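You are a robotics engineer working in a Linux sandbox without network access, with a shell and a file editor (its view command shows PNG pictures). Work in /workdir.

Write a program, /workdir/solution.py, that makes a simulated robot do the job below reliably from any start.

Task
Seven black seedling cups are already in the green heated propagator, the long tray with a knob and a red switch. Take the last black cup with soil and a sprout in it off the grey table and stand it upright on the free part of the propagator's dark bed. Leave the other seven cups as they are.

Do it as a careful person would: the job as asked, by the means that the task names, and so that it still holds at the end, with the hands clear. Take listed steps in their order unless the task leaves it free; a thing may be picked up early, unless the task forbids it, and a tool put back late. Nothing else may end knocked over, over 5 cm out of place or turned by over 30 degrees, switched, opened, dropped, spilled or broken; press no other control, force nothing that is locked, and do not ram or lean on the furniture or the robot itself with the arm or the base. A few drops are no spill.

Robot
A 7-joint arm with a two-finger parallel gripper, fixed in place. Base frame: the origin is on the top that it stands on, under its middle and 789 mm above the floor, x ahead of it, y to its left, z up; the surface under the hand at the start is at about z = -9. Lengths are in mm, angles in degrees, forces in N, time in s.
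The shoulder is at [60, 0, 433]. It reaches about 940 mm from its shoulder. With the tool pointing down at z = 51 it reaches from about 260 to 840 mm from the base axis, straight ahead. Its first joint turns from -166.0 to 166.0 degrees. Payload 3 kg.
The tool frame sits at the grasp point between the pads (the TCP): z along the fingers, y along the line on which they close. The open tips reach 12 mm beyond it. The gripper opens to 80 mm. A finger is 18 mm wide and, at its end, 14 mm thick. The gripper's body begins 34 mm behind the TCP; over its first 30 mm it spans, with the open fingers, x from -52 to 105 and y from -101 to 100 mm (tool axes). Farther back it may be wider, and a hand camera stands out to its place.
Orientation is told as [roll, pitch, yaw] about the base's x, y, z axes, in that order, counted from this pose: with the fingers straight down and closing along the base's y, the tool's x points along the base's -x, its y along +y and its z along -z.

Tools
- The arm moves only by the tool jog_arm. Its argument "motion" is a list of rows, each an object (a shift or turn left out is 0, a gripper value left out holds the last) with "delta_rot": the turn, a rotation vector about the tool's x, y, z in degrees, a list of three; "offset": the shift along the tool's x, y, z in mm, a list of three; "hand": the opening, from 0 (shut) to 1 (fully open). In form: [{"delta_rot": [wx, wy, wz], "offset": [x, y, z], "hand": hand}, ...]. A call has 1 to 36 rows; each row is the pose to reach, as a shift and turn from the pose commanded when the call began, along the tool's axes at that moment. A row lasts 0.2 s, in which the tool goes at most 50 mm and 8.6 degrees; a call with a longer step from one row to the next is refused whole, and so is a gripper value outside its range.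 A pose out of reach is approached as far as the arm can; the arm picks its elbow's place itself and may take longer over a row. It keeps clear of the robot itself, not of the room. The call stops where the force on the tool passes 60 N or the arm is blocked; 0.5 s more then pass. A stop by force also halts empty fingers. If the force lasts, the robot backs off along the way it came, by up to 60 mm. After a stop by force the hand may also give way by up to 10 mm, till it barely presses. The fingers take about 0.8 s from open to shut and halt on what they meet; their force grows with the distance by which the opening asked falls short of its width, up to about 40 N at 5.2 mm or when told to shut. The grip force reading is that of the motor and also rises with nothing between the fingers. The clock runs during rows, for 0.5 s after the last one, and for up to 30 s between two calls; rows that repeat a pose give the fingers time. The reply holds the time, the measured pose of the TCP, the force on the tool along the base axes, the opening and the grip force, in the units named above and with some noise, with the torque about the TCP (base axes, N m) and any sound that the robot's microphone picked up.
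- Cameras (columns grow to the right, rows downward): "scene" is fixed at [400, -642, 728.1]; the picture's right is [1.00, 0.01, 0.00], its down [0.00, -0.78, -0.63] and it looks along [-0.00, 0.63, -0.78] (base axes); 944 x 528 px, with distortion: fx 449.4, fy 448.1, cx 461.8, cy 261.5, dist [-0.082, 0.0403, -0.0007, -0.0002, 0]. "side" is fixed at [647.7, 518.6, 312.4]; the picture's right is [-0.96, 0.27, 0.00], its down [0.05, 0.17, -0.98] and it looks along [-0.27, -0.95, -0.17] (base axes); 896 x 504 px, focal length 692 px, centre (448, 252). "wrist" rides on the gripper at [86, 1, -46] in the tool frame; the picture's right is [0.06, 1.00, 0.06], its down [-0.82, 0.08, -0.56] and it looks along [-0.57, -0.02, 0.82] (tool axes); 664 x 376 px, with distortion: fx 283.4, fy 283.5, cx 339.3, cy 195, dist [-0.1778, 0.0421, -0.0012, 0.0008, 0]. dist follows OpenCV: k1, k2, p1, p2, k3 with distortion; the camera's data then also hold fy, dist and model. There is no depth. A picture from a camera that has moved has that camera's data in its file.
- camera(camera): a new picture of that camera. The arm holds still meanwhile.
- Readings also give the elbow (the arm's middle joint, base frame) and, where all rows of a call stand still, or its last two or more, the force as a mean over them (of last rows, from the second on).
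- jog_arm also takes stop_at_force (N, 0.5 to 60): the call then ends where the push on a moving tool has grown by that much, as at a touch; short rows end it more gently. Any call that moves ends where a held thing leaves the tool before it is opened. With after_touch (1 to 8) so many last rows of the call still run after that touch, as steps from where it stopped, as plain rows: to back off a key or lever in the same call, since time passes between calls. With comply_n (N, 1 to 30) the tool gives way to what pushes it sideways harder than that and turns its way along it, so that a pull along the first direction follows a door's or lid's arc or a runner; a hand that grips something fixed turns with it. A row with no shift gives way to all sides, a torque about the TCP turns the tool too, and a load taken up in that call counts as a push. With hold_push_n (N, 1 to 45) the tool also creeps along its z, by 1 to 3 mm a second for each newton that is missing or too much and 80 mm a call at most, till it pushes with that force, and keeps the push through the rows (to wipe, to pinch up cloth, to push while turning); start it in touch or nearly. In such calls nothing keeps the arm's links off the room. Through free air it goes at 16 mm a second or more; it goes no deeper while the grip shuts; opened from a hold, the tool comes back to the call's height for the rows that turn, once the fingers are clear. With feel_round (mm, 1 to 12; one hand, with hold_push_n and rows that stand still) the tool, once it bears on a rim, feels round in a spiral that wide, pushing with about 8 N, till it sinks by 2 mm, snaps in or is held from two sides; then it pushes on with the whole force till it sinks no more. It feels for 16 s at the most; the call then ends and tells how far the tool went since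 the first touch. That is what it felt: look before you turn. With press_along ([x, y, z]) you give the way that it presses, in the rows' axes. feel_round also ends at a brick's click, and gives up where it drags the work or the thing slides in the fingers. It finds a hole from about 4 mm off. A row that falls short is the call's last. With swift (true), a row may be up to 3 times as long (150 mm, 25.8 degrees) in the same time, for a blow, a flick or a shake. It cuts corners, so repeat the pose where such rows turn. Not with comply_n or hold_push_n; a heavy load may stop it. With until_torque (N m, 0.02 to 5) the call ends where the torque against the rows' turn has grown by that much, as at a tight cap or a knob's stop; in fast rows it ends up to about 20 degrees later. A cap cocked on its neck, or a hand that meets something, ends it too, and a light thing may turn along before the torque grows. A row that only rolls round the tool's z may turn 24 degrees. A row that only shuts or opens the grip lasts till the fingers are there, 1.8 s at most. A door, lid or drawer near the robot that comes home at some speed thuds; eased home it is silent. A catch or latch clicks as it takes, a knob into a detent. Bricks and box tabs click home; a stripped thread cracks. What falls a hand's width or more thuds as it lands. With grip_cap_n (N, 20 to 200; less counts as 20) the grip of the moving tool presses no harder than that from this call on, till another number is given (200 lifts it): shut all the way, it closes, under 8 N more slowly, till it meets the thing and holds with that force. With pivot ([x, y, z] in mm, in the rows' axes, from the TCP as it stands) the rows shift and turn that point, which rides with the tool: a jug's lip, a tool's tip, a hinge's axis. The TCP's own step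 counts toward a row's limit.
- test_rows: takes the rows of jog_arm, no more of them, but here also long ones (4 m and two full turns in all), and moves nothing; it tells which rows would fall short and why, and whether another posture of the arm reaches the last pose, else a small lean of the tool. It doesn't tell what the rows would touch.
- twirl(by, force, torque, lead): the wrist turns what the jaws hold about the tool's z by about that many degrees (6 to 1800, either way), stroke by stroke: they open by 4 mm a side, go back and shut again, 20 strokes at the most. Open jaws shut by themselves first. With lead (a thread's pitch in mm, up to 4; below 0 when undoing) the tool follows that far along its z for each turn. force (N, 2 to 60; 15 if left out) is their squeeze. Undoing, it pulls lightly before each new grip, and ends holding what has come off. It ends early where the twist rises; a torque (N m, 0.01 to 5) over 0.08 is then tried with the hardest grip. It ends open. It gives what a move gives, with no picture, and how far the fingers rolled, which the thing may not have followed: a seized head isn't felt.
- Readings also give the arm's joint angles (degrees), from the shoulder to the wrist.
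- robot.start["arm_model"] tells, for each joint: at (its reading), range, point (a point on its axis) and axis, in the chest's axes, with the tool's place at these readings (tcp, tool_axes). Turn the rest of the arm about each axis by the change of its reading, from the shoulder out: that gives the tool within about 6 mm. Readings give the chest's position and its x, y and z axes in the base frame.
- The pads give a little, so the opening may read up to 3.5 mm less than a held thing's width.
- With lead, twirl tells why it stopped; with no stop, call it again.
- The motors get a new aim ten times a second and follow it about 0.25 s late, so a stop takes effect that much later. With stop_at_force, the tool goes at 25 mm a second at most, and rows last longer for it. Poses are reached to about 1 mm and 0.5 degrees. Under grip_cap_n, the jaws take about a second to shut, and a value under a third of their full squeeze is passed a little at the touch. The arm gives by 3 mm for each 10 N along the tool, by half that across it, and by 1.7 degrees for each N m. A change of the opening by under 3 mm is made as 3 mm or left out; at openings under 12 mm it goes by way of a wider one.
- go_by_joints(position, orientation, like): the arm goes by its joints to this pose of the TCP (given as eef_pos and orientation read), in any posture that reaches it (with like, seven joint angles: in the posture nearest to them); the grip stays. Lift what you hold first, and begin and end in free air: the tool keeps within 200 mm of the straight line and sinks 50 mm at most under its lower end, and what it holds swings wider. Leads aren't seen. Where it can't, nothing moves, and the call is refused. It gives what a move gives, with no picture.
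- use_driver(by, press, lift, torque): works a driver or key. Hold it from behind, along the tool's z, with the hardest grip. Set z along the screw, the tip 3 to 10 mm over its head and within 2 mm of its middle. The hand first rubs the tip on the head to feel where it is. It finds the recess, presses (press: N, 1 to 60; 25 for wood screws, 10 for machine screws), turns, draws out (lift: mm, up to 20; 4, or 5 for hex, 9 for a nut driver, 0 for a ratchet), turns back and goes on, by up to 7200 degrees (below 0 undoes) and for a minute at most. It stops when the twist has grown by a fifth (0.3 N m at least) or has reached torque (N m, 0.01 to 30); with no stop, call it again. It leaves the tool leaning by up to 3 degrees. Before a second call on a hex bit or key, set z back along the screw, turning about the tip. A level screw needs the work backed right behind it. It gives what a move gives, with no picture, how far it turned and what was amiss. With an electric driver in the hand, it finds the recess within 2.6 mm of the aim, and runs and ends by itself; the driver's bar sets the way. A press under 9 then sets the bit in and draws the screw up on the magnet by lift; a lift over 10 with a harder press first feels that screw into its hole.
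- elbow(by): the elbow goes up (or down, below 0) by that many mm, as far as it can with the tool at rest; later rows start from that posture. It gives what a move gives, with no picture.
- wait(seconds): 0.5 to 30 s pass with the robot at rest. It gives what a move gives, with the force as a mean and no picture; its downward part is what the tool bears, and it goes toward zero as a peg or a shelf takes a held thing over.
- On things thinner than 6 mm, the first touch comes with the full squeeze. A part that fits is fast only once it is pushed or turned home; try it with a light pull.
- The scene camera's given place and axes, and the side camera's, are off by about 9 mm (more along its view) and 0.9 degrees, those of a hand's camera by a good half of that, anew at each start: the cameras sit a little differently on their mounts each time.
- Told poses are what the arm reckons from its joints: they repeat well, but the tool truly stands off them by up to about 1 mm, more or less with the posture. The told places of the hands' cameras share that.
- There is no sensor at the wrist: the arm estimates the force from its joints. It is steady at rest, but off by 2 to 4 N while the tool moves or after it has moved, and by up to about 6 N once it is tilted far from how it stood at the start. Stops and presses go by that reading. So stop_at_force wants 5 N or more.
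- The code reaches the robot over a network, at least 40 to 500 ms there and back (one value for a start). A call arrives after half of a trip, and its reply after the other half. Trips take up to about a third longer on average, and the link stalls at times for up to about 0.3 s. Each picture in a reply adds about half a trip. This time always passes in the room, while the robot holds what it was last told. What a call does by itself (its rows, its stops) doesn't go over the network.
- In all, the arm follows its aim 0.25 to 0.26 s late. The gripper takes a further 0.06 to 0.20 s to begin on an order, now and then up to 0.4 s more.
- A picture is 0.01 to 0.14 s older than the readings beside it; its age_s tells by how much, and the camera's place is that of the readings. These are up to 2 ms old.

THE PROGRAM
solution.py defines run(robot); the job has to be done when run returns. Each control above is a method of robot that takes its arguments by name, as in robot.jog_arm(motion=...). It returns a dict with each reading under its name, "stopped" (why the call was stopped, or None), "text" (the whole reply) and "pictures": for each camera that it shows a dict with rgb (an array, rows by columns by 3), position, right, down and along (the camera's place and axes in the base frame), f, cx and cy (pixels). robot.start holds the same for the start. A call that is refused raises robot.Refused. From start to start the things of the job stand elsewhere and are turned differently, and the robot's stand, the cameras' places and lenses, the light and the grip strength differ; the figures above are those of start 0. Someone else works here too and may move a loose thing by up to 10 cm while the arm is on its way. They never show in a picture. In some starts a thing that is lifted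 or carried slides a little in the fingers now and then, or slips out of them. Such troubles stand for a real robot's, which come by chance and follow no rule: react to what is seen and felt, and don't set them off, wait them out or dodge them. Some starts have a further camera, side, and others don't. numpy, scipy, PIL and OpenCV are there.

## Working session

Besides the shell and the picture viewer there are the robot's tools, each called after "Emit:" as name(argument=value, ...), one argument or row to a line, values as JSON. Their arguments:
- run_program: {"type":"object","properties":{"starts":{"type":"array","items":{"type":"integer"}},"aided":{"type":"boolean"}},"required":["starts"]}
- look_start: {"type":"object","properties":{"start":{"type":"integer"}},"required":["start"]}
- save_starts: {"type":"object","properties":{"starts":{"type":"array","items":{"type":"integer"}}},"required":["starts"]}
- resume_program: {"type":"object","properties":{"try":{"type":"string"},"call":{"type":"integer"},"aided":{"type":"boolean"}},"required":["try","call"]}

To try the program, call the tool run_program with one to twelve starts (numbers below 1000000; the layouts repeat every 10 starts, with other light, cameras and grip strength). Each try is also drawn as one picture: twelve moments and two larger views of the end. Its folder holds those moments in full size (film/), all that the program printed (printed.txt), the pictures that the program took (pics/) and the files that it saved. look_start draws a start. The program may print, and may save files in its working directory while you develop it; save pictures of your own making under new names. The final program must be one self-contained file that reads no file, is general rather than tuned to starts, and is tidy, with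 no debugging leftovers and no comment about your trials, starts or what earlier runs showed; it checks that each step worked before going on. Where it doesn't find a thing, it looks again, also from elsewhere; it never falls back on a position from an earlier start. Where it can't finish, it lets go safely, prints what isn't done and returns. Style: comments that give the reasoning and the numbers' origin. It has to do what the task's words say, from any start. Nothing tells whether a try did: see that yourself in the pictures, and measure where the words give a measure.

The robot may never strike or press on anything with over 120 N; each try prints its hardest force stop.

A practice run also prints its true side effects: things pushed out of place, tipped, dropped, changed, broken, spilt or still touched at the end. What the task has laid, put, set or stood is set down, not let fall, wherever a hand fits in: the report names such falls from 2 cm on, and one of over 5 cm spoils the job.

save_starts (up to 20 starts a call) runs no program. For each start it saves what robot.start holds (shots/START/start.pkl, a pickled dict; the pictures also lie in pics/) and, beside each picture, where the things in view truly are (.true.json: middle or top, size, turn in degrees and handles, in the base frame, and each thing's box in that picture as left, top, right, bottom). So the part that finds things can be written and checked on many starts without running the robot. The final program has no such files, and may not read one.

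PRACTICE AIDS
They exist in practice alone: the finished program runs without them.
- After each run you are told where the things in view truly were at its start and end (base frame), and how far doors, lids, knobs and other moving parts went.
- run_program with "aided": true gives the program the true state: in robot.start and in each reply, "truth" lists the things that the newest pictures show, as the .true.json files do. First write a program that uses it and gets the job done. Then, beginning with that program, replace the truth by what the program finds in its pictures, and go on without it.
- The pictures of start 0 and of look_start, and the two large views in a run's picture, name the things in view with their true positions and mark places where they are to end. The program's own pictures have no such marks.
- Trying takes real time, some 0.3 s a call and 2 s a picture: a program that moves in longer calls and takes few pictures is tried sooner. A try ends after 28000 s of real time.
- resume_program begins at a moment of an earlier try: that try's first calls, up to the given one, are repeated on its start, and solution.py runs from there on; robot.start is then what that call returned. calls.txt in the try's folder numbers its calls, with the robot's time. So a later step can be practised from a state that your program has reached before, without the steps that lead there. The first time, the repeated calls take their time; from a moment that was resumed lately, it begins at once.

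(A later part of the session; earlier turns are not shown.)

View /workdir/m31.png

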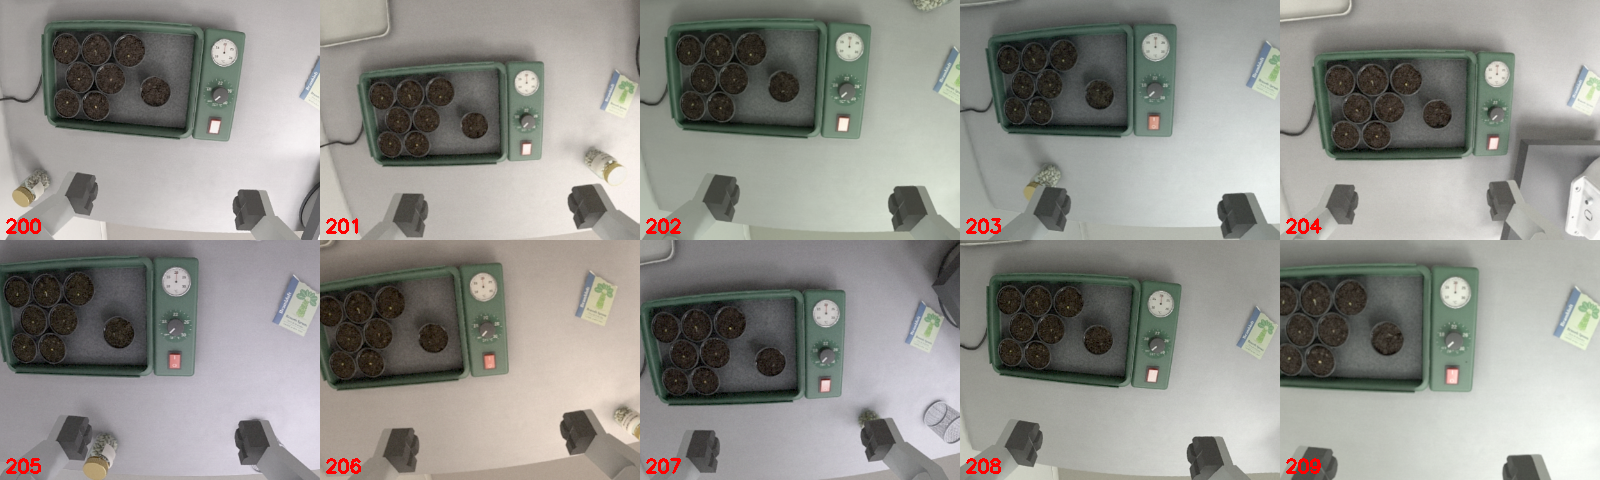

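Emit:
run_program(
  starts=[51230,7741,90412,3363,128574,66015,402886,9127,730958,24499],
)

```text
start 51230: the program ran to its end; ended at 74 s after 42 calls; force stops 0; side effects: none; picture: runs/032_start51230/film.png
truly, at the start (base frame, mm): dark sprout seedling cup middle [19.0, -311.0, 5.0], turned -16.0 degrees; propagator bed top [605.0, -358.0, 13.0], turned 175.0 degrees; propagator switch middle [413.0, -265.0, 44.0], turned to -12.0 degrees (shut -12.0, open 12.0); thermostat dial middle [407.0, -328.0, 48.0], turned to 0.0 degrees (shut 0.0, open 270.0); seedling cup middle [650.0, -307.0, 27.0], turned 175.0 degrees; heated propagator middle [566.0, -354.0, 18.0], turned 175.0 degrees; seedling cup middle [615.0, -359.0, 27.0], turned 175.0 degrees; seedling cup middle [576.0, -410.0, 27.0], turned 175.0 degrees; seedling cup middle [715.0, -312.0, 27.0], turned 175.0 degrees; seedling cup middle [680.0, -364.0, 27.0], turned 175.0 degrees; seedling cup middle [640.0, -416.0, 27.0], turned 175.0 degrees; seedling cup middle [705.0, -422.0, 27.0], turned 175.0 degrees; jar lid middle [861.0, -90.0, 85.0], turned -173.0 degrees; bean seed jar middle [861.0, -90.0, 40.0], turned -173.0 degrees; heated propagator cord middle [877.0, -335.0, 24.0]; heated propagator plug middle [947.0, -323.0, 161.0], turned -95.0 degrees
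truly, at the end (base frame, mm): dark sprout seedling cup middle [530.0, -335.0, 27.0], turned 46.0 degrees; propagator bed top [605.0, -358.0, 13.0], turned 175.0 degrees; thermostat dial middle [407.0, -328.0, 48.0], turned to 0.0 degrees (shut 0.0, open 270.0); propagator switch middle [413.0, -265.0, 44.0], turned to -12.0 degrees (shut -12.0, open 12.0); propagator pointer middle [400.0, -409.0, 40.0], turned to 0.0 degrees (shut -125.0, open 125.0); heated propagator middle [566.0, -354.0, 18.0], turned 175.0 degrees; seedling cup middle [615.0, -359.0, 27.0], turned 175.0 degrees; seedling cup middle [576.0, -410.0, 27.0], turned 175.0 degrees; seedling cup middle [650.0, -307.0, 27.0], turned 175.0 degrees; seedling cup middle [640.0, -416.0, 27.0], turned 175.0 degrees; seedling cup middle [680.0, -364.0, 27.0], turned 175.0 degrees; seedling cup middle [715.0, -312.0, 27.0], turned 175.0 degrees; seedling cup middle [705.0, -422.0, 27.0], turned 175.0 degrees; desk fan vanes middle [429.0, -676.0, 182.0], turned to 0.0 degrees (shut 0.0, open 180.0); grow lamp switch middle [907.0, -490.0, 277.0], turned to -12.0 degrees (shut -12.0, open 12.0)
truly, parts that move: propagator switch turns from -12 (shut) to 12 (open) degrees: -12 at the start, -12 to -12 on the way, -12 at the end; thermostat dial turns from 0 (shut) to 270 (open) degrees: 0 at the start, 0 to 0 on the way, 0 at the end; desk fan vanes turns from 0 (shut) to 180 (open) degrees: 0 at the start, 0 to 0 on the way, 0 at the end; grow lamp switch turns from -12 (shut) to 12 (open) degrees: -12 at the start, -12 to -12 on the way, -12 at the end; lettuce drawer slides from 0 (shut) to 83 (open) mm: 0 at the start, 0 to 0 on the way, 0 at the end; radish drawer slides from 0 (shut) to 83 (open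) mm: 0 at the start, 0 to 0 on the way, 0 at the end; basil drawer slides from 0 (shut) to 83 (open) mm: 0 at the start, 0 to 0 on the way, 0 at the end; leek drawer slides from 0 (shut) to 83 (open) mm: 0 at the start, 0 to 0 on the way, 0 at the end
The cup stands on the propagator's bed.

start 7741: the program ran to its end; ended at 74 s after 40 calls; force stops 0; side effects: none; picture: runs/032_start7741/film.png
truly, at the start (base frame, mm): dark sprout seedling cup middle [308.0, 202.0, 11.0], turned -124.0 degrees; propagator bed top [99.0, -625.0, 19.0], turned 86.0 degrees; jar lid middle [264.0, -234.0, 91.0], turned -109.0 degrees; bean seed jar middle [264.0, -234.0, 46.0], turned -109.0 degrees; lab beaker middle [297.0, 9.0, 44.0], turned 107.0 degrees
truly, at the end (base frame, mm): dark sprout seedling cup middle [121.0, -538.0, 33.0], turned 69.0 degrees; propagator bed top [99.0, -625.0, 19.0], turned 86.0 degrees; thermostat dial middle [125.0, -426.0, 54.0], turned to 0.0 degrees (shut 0.0, open 270.0); propagator switch middle [188.0, -431.0, 50.0], turned to -12.0 degrees (shut -12.0, open 12.0); seedling cup middle [46.0, -596.0, 33.0], turned 86.0 degrees; heated propagator middle [102.0, -585.0, 24.0], turned 86.0 degrees; seedling cup middle [99.0, -635.0, 33.0], turned 86.0 degrees; seedling cup middle [42.0, -661.0, 33.0], turned 86.0 degrees; seedling cup middle [151.0, -669.0, 33.0], turned 86.0 degrees; desk fan vanes middle [-222.0, -455.0, 188.0], turned to 0.0 degrees (shut 0.0, open 180.0); seedling cup middle [94.0, -700.0, 33.0], turned 86.0 degrees; seedling cup middle [37.0, -726.0, 33.0], turned 86.0 degrees; seedling cup middle [147.0, -734.0, 33.0], turned 86.0 degrees; jar lid middle [264.0, -234.0, 91.0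], turned -109.0 degrees; desk fan speed dial middle [-213.0, -451.0, 44.0], turned to 0.0 degrees (shut 0.0, open 120.0); bean seed jar middle [264.0, -234.0, 46.0], turned -109.0 degrees
truly, parts that move: thermostat dial turns from 0 (shut) to 270 (open) degrees: 0 at the start, 0 to 0 on the way, 0 at the end; propagator switch turns from -12 (shut) to 12 (open) degrees: -12 at the start, -12 to -12 on the way, -12 at the end; desk fan vanes turns from 0 (shut) to 180 (open) degrees: 0 at the start, 0 to 0 on the way, 0 at the end; tweezer arm turns from 0 (shut) to 8 (open) degrees: -0 at the start, -0 to -0 on the way, -0 at the end; desk fan speed dial turns from 0 (shut) to 120 (open) degrees: 0 at the start, 0 to 0 on the way, 0 at the end; propagator pointer turns from -125 (shut) to 125 (open) degrees: 0 at the start, 0 to 0 on the way, 0 at the end
The cup stands on the propagator's bed.

start 90412: the program ran to its end; ended at 78 s after 37 calls; force stops 0; side effects: none; picture: runs/032_start90412/film.png
truly, at the start (base frame, mm): dark sprout seedling cup middle [306.0, 119.0, 12.0], turned 74.0 degrees; propagator bed top [780.0, 514.0, 20.0], turned -128.0 degrees; jar lid middle [705.0, 118.0, 92.0], turned 51.0 degrees; thermostat dial middle [647.0, 365.0, 55.0], turned to 0.0 degrees (shut 0.0, open 270.0); propagator switch middle [598.0, 404.0, 51.0], turned to -12.0 degrees (shut -12.0, open 12.0); seed packet middle [519.0, 135.0, 2.0], its own corners [[528.0, 199.0, 0.0], [457.0, 154.0, 0.0], [510.0, 74.0, 3.0], [584.0, 111.0, 4.0]], 100% lying open; bean seed jar middle [705.0, 118.0, 47.0], turned 51.0 degrees; heated propagator middle [756.0, 483.0, 25.0], turned -128.0 degrees
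truly, at the end (base frame, mm): dark sprout seedling cup middle [718.0, 456.0, 34.0], turned -96.0 degrees; propagator bed top [780.0, 514.0, 20.0], turned -128.0 degrees; thermostat dial middle [647.0, 365.0, 55.0], turned to 0.0 degrees (shut 0.0, open 270.0); propagator switch middle [598.0, 404.0, 51.0], turned to -12.0 degrees (shut -12.0, open 12.0); heated propagator middle [756.0, 483.0, 25.0], turned -128.0 degrees; seedling cup middle [808.0, 460.0, 34.0], turned -128.0 degrees; seedling cup middle [787.0, 522.0, 34.0], turned -128.0 degrees; seedling cup middle [762.0, 580.0, 34.0], turned -128.0 degrees; seedling cup middle [848.0, 511.0, 34.0], turned -128.0 degrees; seedling cup middle [827.0, 573.0, 34.0], turned -128.0 degrees; jar lid middle [705.0, 118.0, 92.0], turned 51.0 degrees; seedling cup middle [802.0, 631.0, 34.0], turned -128.0 degrees; desk fan vanes middle [950.0, 193.0, 189.0], turned to 0.0 degrees (shut 0.0, open 180.0); seedling cup middle [889.0, 563.0, 34.0], turned -128.0 degrees; bean seed jar middle [705.0, 118.0, 47.0], turned 51.0 degrees
truly, parts that move: thermostat dial turns from 0 (shut) to 270 (open) degrees: 0 at the start, 0 to 0 on the way, 0 at the end; propagator switch turns from -12 (shut) to 12 (open) degrees: -12 at the start, -12 to -12 on the way, -12 at the end; desk fan vanes turns from 0 (shut) to 180 (open) degrees: 0 at the start, 0 to 0 on the way, 0 at the end; tweezer arm turns from 0 (shut) to 8 (open) degrees: -0 at the start, -0 to -0 on the way, -0 at the end; propagator pointer turns from -125 (shut) to 125 (open) degrees: 0 at the start, 0 to 0 on the way, 0 at the end; desk fan speed dial turns from 0 (shut) to 120 (open) degrees: 0 at the start, 0 to 0 on the way, 0 at the end; grow lamp switch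 turns from -12 (shut) to 12 (open) degrees: -12 at the start, -12 to -12 on the way, -12 at the end
The cup stands on the propagator's bed.

start 3363: the program ran to its end; ended at 81 s after 37 calls; force stops 0; side effects: none; picture: runs/032_start3363/film.png
truly, at the start (base frame, mm): dark sprout seedling cup middle [391.0, 231.0, 9.0], turned -76.0 degrees; propagator bed top [810.0, 544.0, 17.0], turned -130.0 degrees; pen pot middle [481.0, 11.0, 42.0], turned -103.0 degrees; tweezer arm middle [472.0, -228.0, -1.0], turned to -0.0 degrees (shut 0.0, open 8.0); tweezers middle [458.0, -229.0, -1.0], turned 57.0 degrees; sprouts plant label middle [517.0, -255.0, -5.0], turned -132.0 degrees; damp paper round middle [628.0, -178.0, -1.0], its own corners [[624.0, -140.0, -1.0], [590.0, -181.0, -1.0], [631.0, -215.0, -1.0], [665.0, -174.0, -1.0]], 100% lying open; petri dish middle [628.0, -178.0, 2.0], turned -130.0 degrees; damp paper towel middle [303.0, -118.0, -5.0], its own corners [[293.0, -40.0, -5.0], [222.0, -146.0, -4.0], [309.0, -199.0, -4.0], [382.0, -91.0, -5.0]], 100% lying open; kale plant label middle [534.0, -277.0, -5.0], turned -131.0 degrees; leek plant label middle [551.0, -299.0, -5.0], turned -130.0 degrees; lettuce drawer middle [788.0, -112.0, 88.0], slid to 0.0 (shut 0.0, open 83.0); dibber middle [545.0, -360.0, 2.0], turned -60.0 degrees; seed packet middle [537.0, 173.0, -1.0], its own corners [[548.0, 237.0, -3.0], [475.0, 194.0, -3.0], [526.0, 112.0, 0.0], [601.0, 147.0, 1.0]], 100% lying open; soil tub middle [237.0, -305.0, 33.0], turned -163.0 degrees; pencil middle [615.0, -356.0, -1.0], turned -133.0 degrees
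truly, at the end (base frame, mm): dark sprout seedling cup middle [732.0, 486.0, 31.0], turned 106.0 degrees; propagator bed top [810.0, 544.0, 17.0], turned -130.0 degrees; thermostat dial middle [672.0, 399.0, 52.0], turned to 0.0 degrees (shut 0.0, open 270.0); propagator switch middle [624.0, 439.0, 48.0], turned to -12.0 degrees (shut -12.0, open 12.0); heated propagator middle [784.0, 514.0, 22.0], turned -130.0 degrees; seedling cup middle [836.0, 490.0, 31.0], turned -130.0 degrees; seedling cup middle [816.0, 552.0, 31.0], turned -130.0 degrees; seedling cup middle [794.0, 610.0, 31.0], turned -130.0 degrees; seedling cup middle [878.0, 539.0, 31.0], turned -130.0 degrees; jar lid middle [755.0, 138.0, 89.0], turned -101.0 degrees; seedling cup middle [858.0, 602.0, 31.0], turned -130.0 degrees; desk fan vanes middle [970.0, 218.0, 186.0], turned to 0.0 degrees (shut 0.0, open 180.0); jar lid middle [669.0, 747.0, 89.0], turned -179.0 degrees; seedling cup middle [835.0, 660.0, 31.0], turned -130.0 degrees; pea seed jar middle [755.0, 138.0, 44.0], turned -101.0 degrees; seedling cup middle [920.0, 589.0, 31.0], turned -130.0 degrees
truly, parts that move: tweezer arm turns from 0 (shut) to 8 (open) degrees: -0 at the start, -0 to -0 on the way, -0 at the end; lettuce drawer slides from 0 (shut) to 83 (open) mm: 0 at the start, 0 to 0 on the way, 0 at the end; basil drawer slides from 0 (shut) to 83 (open) mm: 0 at the start, 0 to 0 on the way, 0 at the end; thermostat dial turns from 0 (shut) to 270 (open) degrees: 0 at the start, 0 to 0 on the way, 0 at the end; propagator switch turns from -12 (shut) to 12 (open) degrees: -12 at the start, -12 to -12 on the way, -12 at the end; desk fan vanes turns from 0 (shut) to 180 (open) degrees: 0 at the start, 0 to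 0 on the way, 0 at the end; propagator pointer turns from -125 (shut) to 125 (open) degrees: 0 at the start, 0 to 0 on the way, 0 at the end
The cup stands on the propagator's bed.

start 128574: the program ran to its end; ended at 89 s after 42 calls; force stops 0; side effects: none; picture: runs/032_start128574/film.png
truly, at the start (base frame, mm): dark sprout seedling cup middle [97.0, -315.0, 12.0], turned -8.0 degrees; propagator bed top [196.0, 471.0, 20.0], turned -87.0 degrees; thermostat dial middle [194.0, 271.0, 55.0], turned to 0.0 degrees (shut 0.0, open 270.0); seedling cup middle [252.0, 449.0, 34.0], turned -87.0 degrees; desk fan vanes middle [536.0, 341.0, 188.0], turned to 0.0 degrees (shut 0.0, open 180.0); heated propagator middle [198.0, 431.0, 25.0], turned -87.0 degrees; propagator switch middle [132.0, 267.0, 51.0], turned to -12.0 degrees (shut -12.0, open 12.0); seedling cup middle [195.0, 481.0, 34.0], turned -87.0 degrees; seedling cup middle [249.0, 514.0, 34.0], turned -87.0 degrees; seedling cup middle [139.0, 508.0, 34.0], turned -87.0 degrees; seedling cup middle [192.0, 546.0, 34.0], turned -87.0 degrees; seedling cup middle [245.0, 579.0, 34.0], turned -87.0 degrees; seedling cup middle [135.0, 573.0, 34.0], turned -87.0 degrees; desk fan speed dial middle [527.0, 336.0, 45.0], turned to 0.0 degrees (shut 0.0, open 120.0); desk fan middle [581.0, 368.0, 141.0], turned -59.0 degrees; grow lamp switch middle [284.0, 789.0, 284.0], turned to -12.0 degrees (shut -12.0, open 12.0)
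truly, at the end (base frame, mm): dark sprout seedling cup middle [187.0, 387.0, 34.0], turned 147.0 degrees; propagator bed top [196.0, 471.0, 20.0], turned -87.0 degrees; seedling cup middle [195.0, 481.0, 34.0], turned -87.0 degrees; seedling cup middle [252.0, 449.0, 34.0], turned -87.0 degrees; thermostat dial middle [194.0, 271.0, 55.0], turned to 0.0 degrees (shut 0.0, open 270.0); heated propagator middle [198.0, 431.0, 25.0], turned -87.0 degrees; seedling cup middle [139.0, 508.0, 34.0], turned -87.0 degrees; propagator switch middle [132.0, 267.0, 51.0], turned to -12.0 degrees (shut -12.0, open 12.0); seedling cup middle [249.0, 514.0, 34.0], turned -87.0 degrees; seedling cup middle [192.0, 546.0, 34.0], turned -87.0 degrees; seedling cup middle [135.0, 573.0, 34.0], turned -87.0 degrees; seedling cup middle [245.0, 579.0, 34.0], turned -87.0 degrees; desk fan vanes middle [536.0, 341.0, 188.0], turned to 0.0 degrees (shut 0.0, open 180.0); grow lamp switch middle [284.0, 789.0, 284.0], turned to -12.0 degrees (shut -12.0, open 12.0); heated propagator plug middle [113.0, 805.0, 168.0], turned 3.0 degrees; desk fan speed dial middle [527.0, 336.0, 45.0], turned to 0.0 degrees (shut 0.0, open 120.0)
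truly, parts that move: thermostat dial turns from 0 (shut) to 270 (open) degrees: 0 at the start, 0 to 0 on the way, 0 at the end; desk fan vanes turns from 0 (shut) to 180 (open) degrees: 0 at the start, 0 to 0 on the way, 0 at the end; propagator switch turns from -12 (shut) to 12 (open) degrees: -12 at the start, -12 to -12 on the way, -12 at the end; desk fan speed dial turns from 0 (shut) to 120 (open) degrees: 0 at the start, 0 to 0 on the way, 0 at the end; grow lamp switch turns from -12 (shut) to 12 (open) degrees: -12 at the start, -12 to -12 on the way, -12 at the end; lettuce drawer slides from 0 (shut) to 83 (open) mm: 0 at the start, 0 to 0 on the way, 0 at the end; tweezer arm turns from 0 (shut) to 8 (open) degrees: -0 at the start, -0 to -0 on the way, -0 at the end; radish drawer slides from 0 (shut) to 83 (open) mm: 0 at the start, 0 to 0 on the way, 0 at the end
The cup stands on the propagator's bed.

start 66015: the program ran to its end; ended at 77 s after 37 calls; force stops 0; side effects: none; picture: runs/032_start66015/film.png
truly, at the start (base frame, mm): dark sprout seedling cup middle [393.0, 223.0, 13.0], turned 12.0 degrees; propagator bed top [832.0, 522.0, 20.0], turned -132.0 degrees; pen pot middle [359.0, 408.0, 44.0], turned 29.0 degrees
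truly, at the end (base frame, mm): dark sprout seedling cup middle [748.0, 466.0, 35.0], turned -168.0 degrees; propagator bed top [832.0, 522.0, 20.0], turned -132.0 degrees; thermostat dial middle [689.0, 381.0, 55.0], turned to 0.0 degrees (shut 0.0, open 270.0); propagator switch middle [642.0, 423.0, 52.0], turned to -12.0 degrees (shut -12.0, open 12.0); heated propagator middle [805.0, 492.0, 25.0], turned -132.0 degrees; seedling cup middle [856.0, 466.0, 35.0], turned -132.0 degrees; seedling cup middle [839.0, 529.0, 35.0], turned -132.0 degrees; seedling cup middle [818.0, 588.0, 35.0], turned -132.0 degrees; jar lid middle [580.0, 697.0, 92.0], turned -95.0 degrees; seedling cup middle [900.0, 515.0, 35.0], turned -132.0 degrees; seedling cup middle [882.0, 577.0, 35.0], turned -132.0 degrees; desk fan vanes middle [980.0, 190.0, 189.0], turned to 0.0 degrees (shut 0.0, open 180.0); lab beaker middle [737.0, 130.0, 46.0], turned 89.0 degrees; seedling cup middle [861.0, 636.0, 35.0], turned -132.0 degrees; bean seed jar middle [580.0, 697.0, 47.0], turned -95.0 degrees; seedling cup middle [943.0, 563.0, 35.0], turned -132.0 degrees
truly, parts that move: propagator switch turns from -12 (shut) to 12 (open) degrees: -12 at the start, -12 to -12 on the way, -12 at the end; thermostat dial turns from 0 (shut) to 270 (open) degrees: 0 at the start, 0 to 0 on the way, 0 at the end; propagator pointer turns from -125 (shut) to 125 (open) degrees: 0 at the start, 0 to 0 on the way, 0 at the end; tweezer arm turns from 0 (shut) to 8 (open) degrees: -0 at the start, -0 to -0 on the way, -0 at the end; desk fan vanes turns from 0 (shut) to 180 (open) degrees: 0 at the start, 0 to 0 on the way, 0 at the end
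The cup stands on the propagator's bed.

start 402886: the program ran to its end; ended at 71 s after 37 calls; force stops 0; side effects: none; picture: runs/032_start402886/film.png
truly, at the start (base frame, mm): dark sprout seedling cup middle [331.0, 150.0, 11.0], turned 26.0 degrees; propagator bed top [856.0, 477.0, 18.0], turned -135.0 degrees; seed packet middle [553.0, 130.0, 0.0], its own corners [[570.0, 192.0, -2.0], [493.0, 156.0, -2.0], [537.0, 70.0, 2.0], [615.0, 99.0, 2.0]], 100% lying open; jar lid middle [249.0, 274.0, 90.0], turned 104.0 degrees; damp paper towel middle [296.0, -140.0, -3.0], its own corners [[293.0, -62.0, -4.0], [213.0, -162.0, -3.0], [295.0, -222.0, -3.0], [377.0, -120.0, -4.0]], 100% lying open; tweezer arm middle [445.0, -220.0, 1.0], turned to -0.0 degrees (shut 0.0, open 8.0); tweezers middle [440.0, -232.0, 1.0], turned 121.0 degrees; bean seed jar middle [249.0, 274.0, 45.0], turned 104.0 degrees; damp paper round middle [614.0, -227.0, 0.0], its own corners [[614.0, -190.0, 0.0], [577.0, -227.0, 0.0], [614.0, -265.0, 0.0], [652.0, -227.0, 0.0]], 100% lying open; petri dish middle [614.0, -227.0, 3.0], turned -135.0 degrees
truly, at the end (base frame, mm): dark sprout seedling cup middle [772.0, 423.0, 33.0], turned -137.0 degrees; propagator bed top [856.0, 477.0, 18.0], turned -135.0 degrees; thermostat dial middle [707.0, 344.0, 53.0], turned to 0.0 degrees (shut 0.0, open 270.0); propagator switch middle [662.0, 388.0, 50.0], turned to -12.0 degrees (shut -12.0, open 12.0); heated propagator middle [828.0, 449.0, 23.0], turned -135.0 degrees; seedling cup middle [877.0, 421.0, 33.0], turned -135.0 degrees; seedling cup middle [863.0, 484.0, 33.0], turned -135.0 degrees; seedling cup middle [845.0, 544.0, 33.0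], turned -135.0 degrees; seedling cup middle [923.0, 467.0, 33.0], turned -135.0 degrees; seedling cup middle [909.0, 530.0, 33.0], turned -135.0 degrees; desk fan vanes middle [988.0, 138.0, 187.0], turned to 0.0 degrees (shut 0.0, open 180.0); seedling cup middle [891.0, 590.0, 33.0], turned -135.0 degrees; seedling cup middle [969.0, 513.0, 33.0], turned -135.0 degrees; seed packet middle [553.0, 130.0, 0.0], its own corners [[570.0, 192.0, -2.0], [493.0, 156.0, -2.0], [537.0, 70.0, 2.0], [615.0, 99.0, 2.0]], 100% lying open
truly, parts that move: tweezer arm turns from 0 (shut) to 8 (open) degrees: -0 at the start, -0 to -0 on the way, -0 at the end; propagator switch turns from -12 (shut) to 12 (open) degrees: -12 at the start, -12 to -12 on the way, -12 at the end; thermostat dial turns from 0 (shut) to 270 (open) degrees: 0 at the start, 0 to 0 on the way, 0 at the end; desk fan vanes turns from 0 (shut) to 180 (open) degrees: 0 at the start, 0 to 0 on the way, 0 at the end; desk fan speed dial turns from 0 (shut) to 120 (open) degrees: 0 at the start, 0 to 0 on the way, 0 at the end; propagator pointer turns from -125 (shut) to 125 (open) degrees: 0 at the start, 0 to 0 on the way, 0 at the end; grow lamp switch turns from -12 (shut) to 12 (open) degrees: -12 at the start, -12 to -12 on the way, -12 at the end
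The cup stands on the propagator's bed.

start 9127: the program ran to its end; ended at 83 s after 37 calls; force stops 0; side effects: none; picture: runs/032_start9127/film.png
truly, at the start (base frame, mm): dark sprout seedling cup middle [236.0, 357.0, 10.0], turned -60.0 degrees; propagator bed top [512.0, -345.0, 18.0], turned 133.0 degrees; jar lid middle [438.0, 31.0, 90.0], turned 121.0 degrees; pea seed jar middle [438.0, 31.0, 45.0], turned 121.0 degrees; propagator switch middle [432.0, -147.0, 49.0], turned to -12.0 degrees (shut -12.0, open 12.0); thermostat dial middle [386.0, -190.0, 53.0], turned to 0.0 degrees (shut 0.0, open 270.0); pen pot middle [298.0, 208.0, 43.0], turned 126.0 degrees; heated propagator middle [485.0, -316.0, 23.0], turned 133.0 degrees; seed packet middle [180.0, -26.0, -1.0], its own corners [[241.0, -46.0, -3.0], [208.0, 32.0, -2.0], [121.0, -8.0, 1.0], [145.0, -87.0, 1.0]], 100% lying open; seedling cup middle [580.0, -337.0, 32.0], turned 133.0 degrees; seedling cup middle [519.0, -352.0, 32.0], turned 133.0 degrees; seedling cup middle [455.0, -364.0, 32.0], turned 133.0 degrees
truly, at the end (base frame, mm): dark sprout seedling cup middle [466.0, -261.0, 32.0], turned -156.0 degrees; propagator bed top [512.0, -345.0, 18.0], turned 133.0 degrees; thermostat dial middle [386.0, -190.0, 53.0], turned to 0.0 degrees (shut 0.0, open 270.0); propagator switch middle [432.0, -147.0, 49.0], turned to -12.0 degrees (shut -12.0, open 12.0); seedling cup middle [455.0, -364.0, 32.0], turned 133.0 degrees; heated propagator middle [485.0, -316.0, 23.0], turned 133.0 degrees; seedling cup middle [519.0, -352.0, 32.0], turned 133.0 degrees; seedling cup middle [499.0, -412.0, 32.0], turned 133.0 degrees; seedling cup middle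 [580.0, -337.0, 32.0], turned 133.0 degrees; desk fan vanes middle [168.0, -461.0, 186.0], turned to 0.0 degrees (shut 0.0, open 180.0); seedling cup middle [563.0, -400.0, 32.0], turned 133.0 degrees; seedling cup middle [543.0, -460.0, 32.0], turned 133.0 degrees; seedling cup middle [624.0, -385.0, 32.0], turned 133.0 degrees; jar lid middle [438.0, 31.0, 90.0], turned 121.0 degrees; pea seed jar middle [438.0, 31.0, 45.0], turned 121.0 degrees; desk fan speed dial middle [171.0, -452.0, 43.0], turned to 0.0 degrees (shut 0.0, open 120.0)
truly, parts that move: propagator switch turns from -12 (shut) to 12 (open) degrees: -12 at the start, -12 to -12 on the way, -12 at the end; thermostat dial turns from 0 (shut) to 270 (open) degrees: 0 at the start, 0 to 0 on the way, 0 at the end; desk fan vanes turns from 0 (shut) to 180 (open) degrees: 0 at the start, 0 to 0 on the way, 0 at the end; desk fan speed dial turns from 0 (shut) to 120 (open) degrees: 0 at the start, 0 to 0 on the way, 0 at the end; propagator pointer turns from -125 (shut) to 125 (open) degrees: 0 at the start, 0 to 0 on the way, 0 at the end
The cup stands on the propagator's bed.

start 730958: the program ran to its end; ended at 72 s after 37 calls; force stops 0; side effects: none; picture: runs/032_start730958/film.png
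truly, at the start (base frame, mm): dark sprout seedling cup middle [298.0, 187.0, 6.0], turned 140.0 degrees; propagator bed top [836.0, 404.0, 14.0], turned -139.0 degrees; seed packet middle [510.0, 79.0, -4.0], its own corners [[531.0, 139.0, -6.0], [452.0, 108.0, -6.0], [490.0, 20.0, -3.0], [570.0, 43.0, -3.0]], 100% lying open; thermostat dial middle [678.0, 281.0, 49.0], turned to 0.0 degrees (shut 0.0, open 270.0); lettuce drawer middle [746.0, -248.0, 85.0], slid to 0.0 (shut 0.0, open 83.0); propagator switch middle [637.0, 328.0, 45.0], turned to -12.0 degrees (shut -12.0, open 12.0); radish drawer middle [820.0, -184.0, 85.0], slid to 0.0 (shut 0.0, open 83.0); damp paper round middle [547.0, -282.0, -4.0], its own corners [[549.0, -244.0, -4.0], [509.0, -280.0, -4.0], [544.0, -320.0, -4.0], [584.0, -285.0, -4.0]], 100% lying open; petri dish middle [547.0, -282.0, -1.0], turned -139.0 degrees; desk fan vanes middle [945.0, 57.0, 183.0], turned to 0.0 degrees (shut 0.0, open 180.0); seed chest middle [822.0, -187.0, 60.0], turned -139.0 degrees
truly, at the end (base frame, mm): dark sprout seedling cup middle [762.0, 358.0, 28.0], turned -51.0 degrees; propagator bed top [836.0, 404.0, 14.0], turned -139.0 degrees; thermostat dial middle [678.0, 281.0, 49.0], turned to 0.0 degrees (shut 0.0, open 270.0); propagator switch middle [637.0, 328.0, 45.0], turned to -12.0 degrees (shut -12.0, open 12.0); heated propagator middle [807.0, 378.0, 19.0], turned -139.0 degrees; seedling cup middle [854.0, 346.0, 28.0], turned -139.0 degrees; seedling cup middle [844.0, 410.0, 28.0], turned -139.0 degrees; seedling cup middle [830.0, 472.0, 28.0], turned -139.0 degrees; seedling cup middle [903.0, 389.0, 28.0], turned -139.0 degrees; seedling cup middle [893.0, 453.0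, 28.0], turned -139.0 degrees; desk fan vanes middle [945.0, 57.0, 183.0], turned to 0.0 degrees (shut 0.0, open 180.0); seedling cup middle [879.0, 514.0, 28.0], turned -139.0 degrees; seedling cup middle [952.0, 432.0, 28.0], turned -139.0 degrees
truly, parts that move: thermostat dial turns from 0 (shut) to 270 (open) degrees: 0 at the start, 0 to 0 on the way, 0 at the end; lettuce drawer slides from 0 (shut) to 83 (open) mm: 0 at the start, 0 to 0 on the way, 0 at the end; propagator switch turns from -12 (shut) to 12 (open) degrees: -12 at the start, -12 to -12 on the way, -12 at the end; radish drawer slides from 0 (shut) to 83 (open) mm: 0 at the start, 0 to 0 on the way, 0 at the end; desk fan vanes turns from 0 (shut) to 180 (open) degrees: 0 at the start, 0 to 0 on the way, 0 at the end; tweezer arm turns from 0 (shut) to 8 (open) degrees: -0 at the start, -0 to -0 on the way, -0 at the end; desk fan speed dial turns from 0 (shut) to 120 (open) degrees: 0 at the start, 0 to 0 on the way, 0 at the end; propagator pointer turns from -125 (shut) to 125 (open) degrees: 0 at the start, 0 to 0 on the way, 0 at the end
The cup stands on the propagator's bed.

start 24499: the program ran to its end; ended at 81 s after 38 calls; force stops 0; side effects: none; picture: runs/032_start24499/film.png
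truly, at the start (base frame, mm): dark sprout seedling cup middle [477.0, 36.0, 8.0], turned -155.0 degrees; propagator bed top [831.0, 481.0, 16.0], turned -134.0 degrees; damp paper round middle [602.0, -227.0, -2.0], its own corners [[601.0, -190.0, -2.0], [564.0, -228.0, -2.0], [603.0, -265.0, -2.0], [640.0, -227.0, -2.0]], 100% lying open; petri dish middle [602.0, -227.0, 1.0], turned -134.0 degrees; sprouts plant label middle [487.0, -297.0, -6.0], turned -136.0 degrees; kale plant label middle [502.0, -320.0, -6.0], turned -135.0 degrees; leek plant label middle [517.0, -343.0, -6.0], turned -134.0 degrees; dibber middle [507.0, -404.0, 1.0], turned -64.0 degrees; pen pot middle [717.0, -262.0, 39.0], turned -175.0 degrees; pencil middle [587.0, -385.0, -2.0], turned -135.0 degrees; tweezer arm middle [362.0, -345.0, -2.0], turned to -0.0 degrees (shut 0.0, open 8.0); tweezers middle [353.0, -334.0, -2.0], turned 4.0 degrees; lettuce drawer middle [798.0, -176.0, 87.0], slid to 0.0 (shut 0.0, open 83.0); marker pen middle [613.0, -418.0, 3.0], turned -130.0 degrees; damp paper towel middle [282.0, -146.0, -6.0], its own corners [[277.0, -68.0, -6.0], [200.0, -169.0, -5.0], [283.0, -228.0, -5.0], [362.0, -125.0, -6.0]], 100% lying open; basil drawer middle [798.0, -176.0, 22.0], slid to 0.0 (shut 0.0, open 83.0)
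truly, at the end (base frame, mm): dark sprout seedling cup middle [760.0, 429.0, 30.0], turned 51.0 degrees; propagator bed top [831.0, 481.0, 16.0], turned -134.0 degrees; thermostat dial middle [684.0, 345.0, 51.0], turned to 0.0 degrees (shut 0.0, open 270.0); propagator switch middle [638.0, 389.0, 47.0], turned to -12.0 degrees (shut -12.0, open 12.0); heated propagator middle [803.0, 453.0, 21.0], turned -134.0 degrees; seedling cup middle [853.0, 425.0, 30.0], turned -134.0 degrees; seedling cup middle [838.0, 488.0, 30.0], turned -134.0 degrees; seedling cup middle [819.0, 548.0, 30.0], turned -134.0 degrees; seedling cup middle [898.0, 472.0, 30.0], turned -134.0 degrees; seedling cup middle [883.0, 535.0, 30.0], turned -134.0 degrees; desk fan vanes middle [969.0, 145.0, 184.0], turned to 0.0 degrees (shut 0.0, open 180.0); seedling cup middle [864.0, 595.0, 30.0], turned -134.0 degrees; seedling cup middle [943.0, 519.0, 30.0], turned -134.0 degrees; seed packet middle [534.0, 129.0, -3.0], its own corners [[550.0, 191.0, -5.0], [474.0, 153.0, -4.0], [519.0, 69.0, -1.0], [596.0, 98.0, -1.0]], 100% lying open
truly, parts that move: tweezer arm turns from 0 (shut) to 8 (open) degrees: -0 at the start, -0 to -0 on the way, -0 at the end; lettuce drawer slides from 0 (shut) to 83 (open) mm: 0 at the start, 0 to 0 on the way, 0 at the end; basil drawer slides from 0 (shut) to 83 (open) mm: 0 at the start, 0 to 0 on the way, 0 at the end; propagator switch turns from -12 (shut) to 12 (open) degrees: -12 at the start, -12 to -12 on the way, -12 at the end; thermostat dial turns from 0 (shut) to 270 (open) degrees: 0 at the start, 0 to 0 on the way, 0 at the end; radish drawer slides from 0 (shut) to 83 (open) mm: 0 at the start, 0 to 0 on the way, 0 at the end; cabbage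 drawer slides from 0 (shut) to 83 (open) mm: 0 at the start, 0 to 0 on the way, 0 at the end; leek drawer slides from 0 (shut) to 83 (open) mm: 0 at the start, 0 to 0 on the way, 0 at the end
The cup stands on the propagator's bed.
```

```bash
cd /workdir && ls -la solution.py && cmp solution.py main.py && echo same; python3 -c "import ast;ast.parse(open('/workdir/solution.py').read());print('parses')"; wc -l solution.py; grep -nE "open\(|pickle|truth|imwrite|imread|np\.load|np\.save" solution.py; grep -n "print(" solution.py
```

```text
-rw-r--r-- 1 agent agent 44410 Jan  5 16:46 solution.py
same
parses
907 solution.py
574:            print("The cup was heard to crack in the grip.")
904:        print("The cup stands on the propagator's bed.")
906:        print(f"Not done: the cup isn't known to stand on the propagator's bed, as {trouble}.")
```

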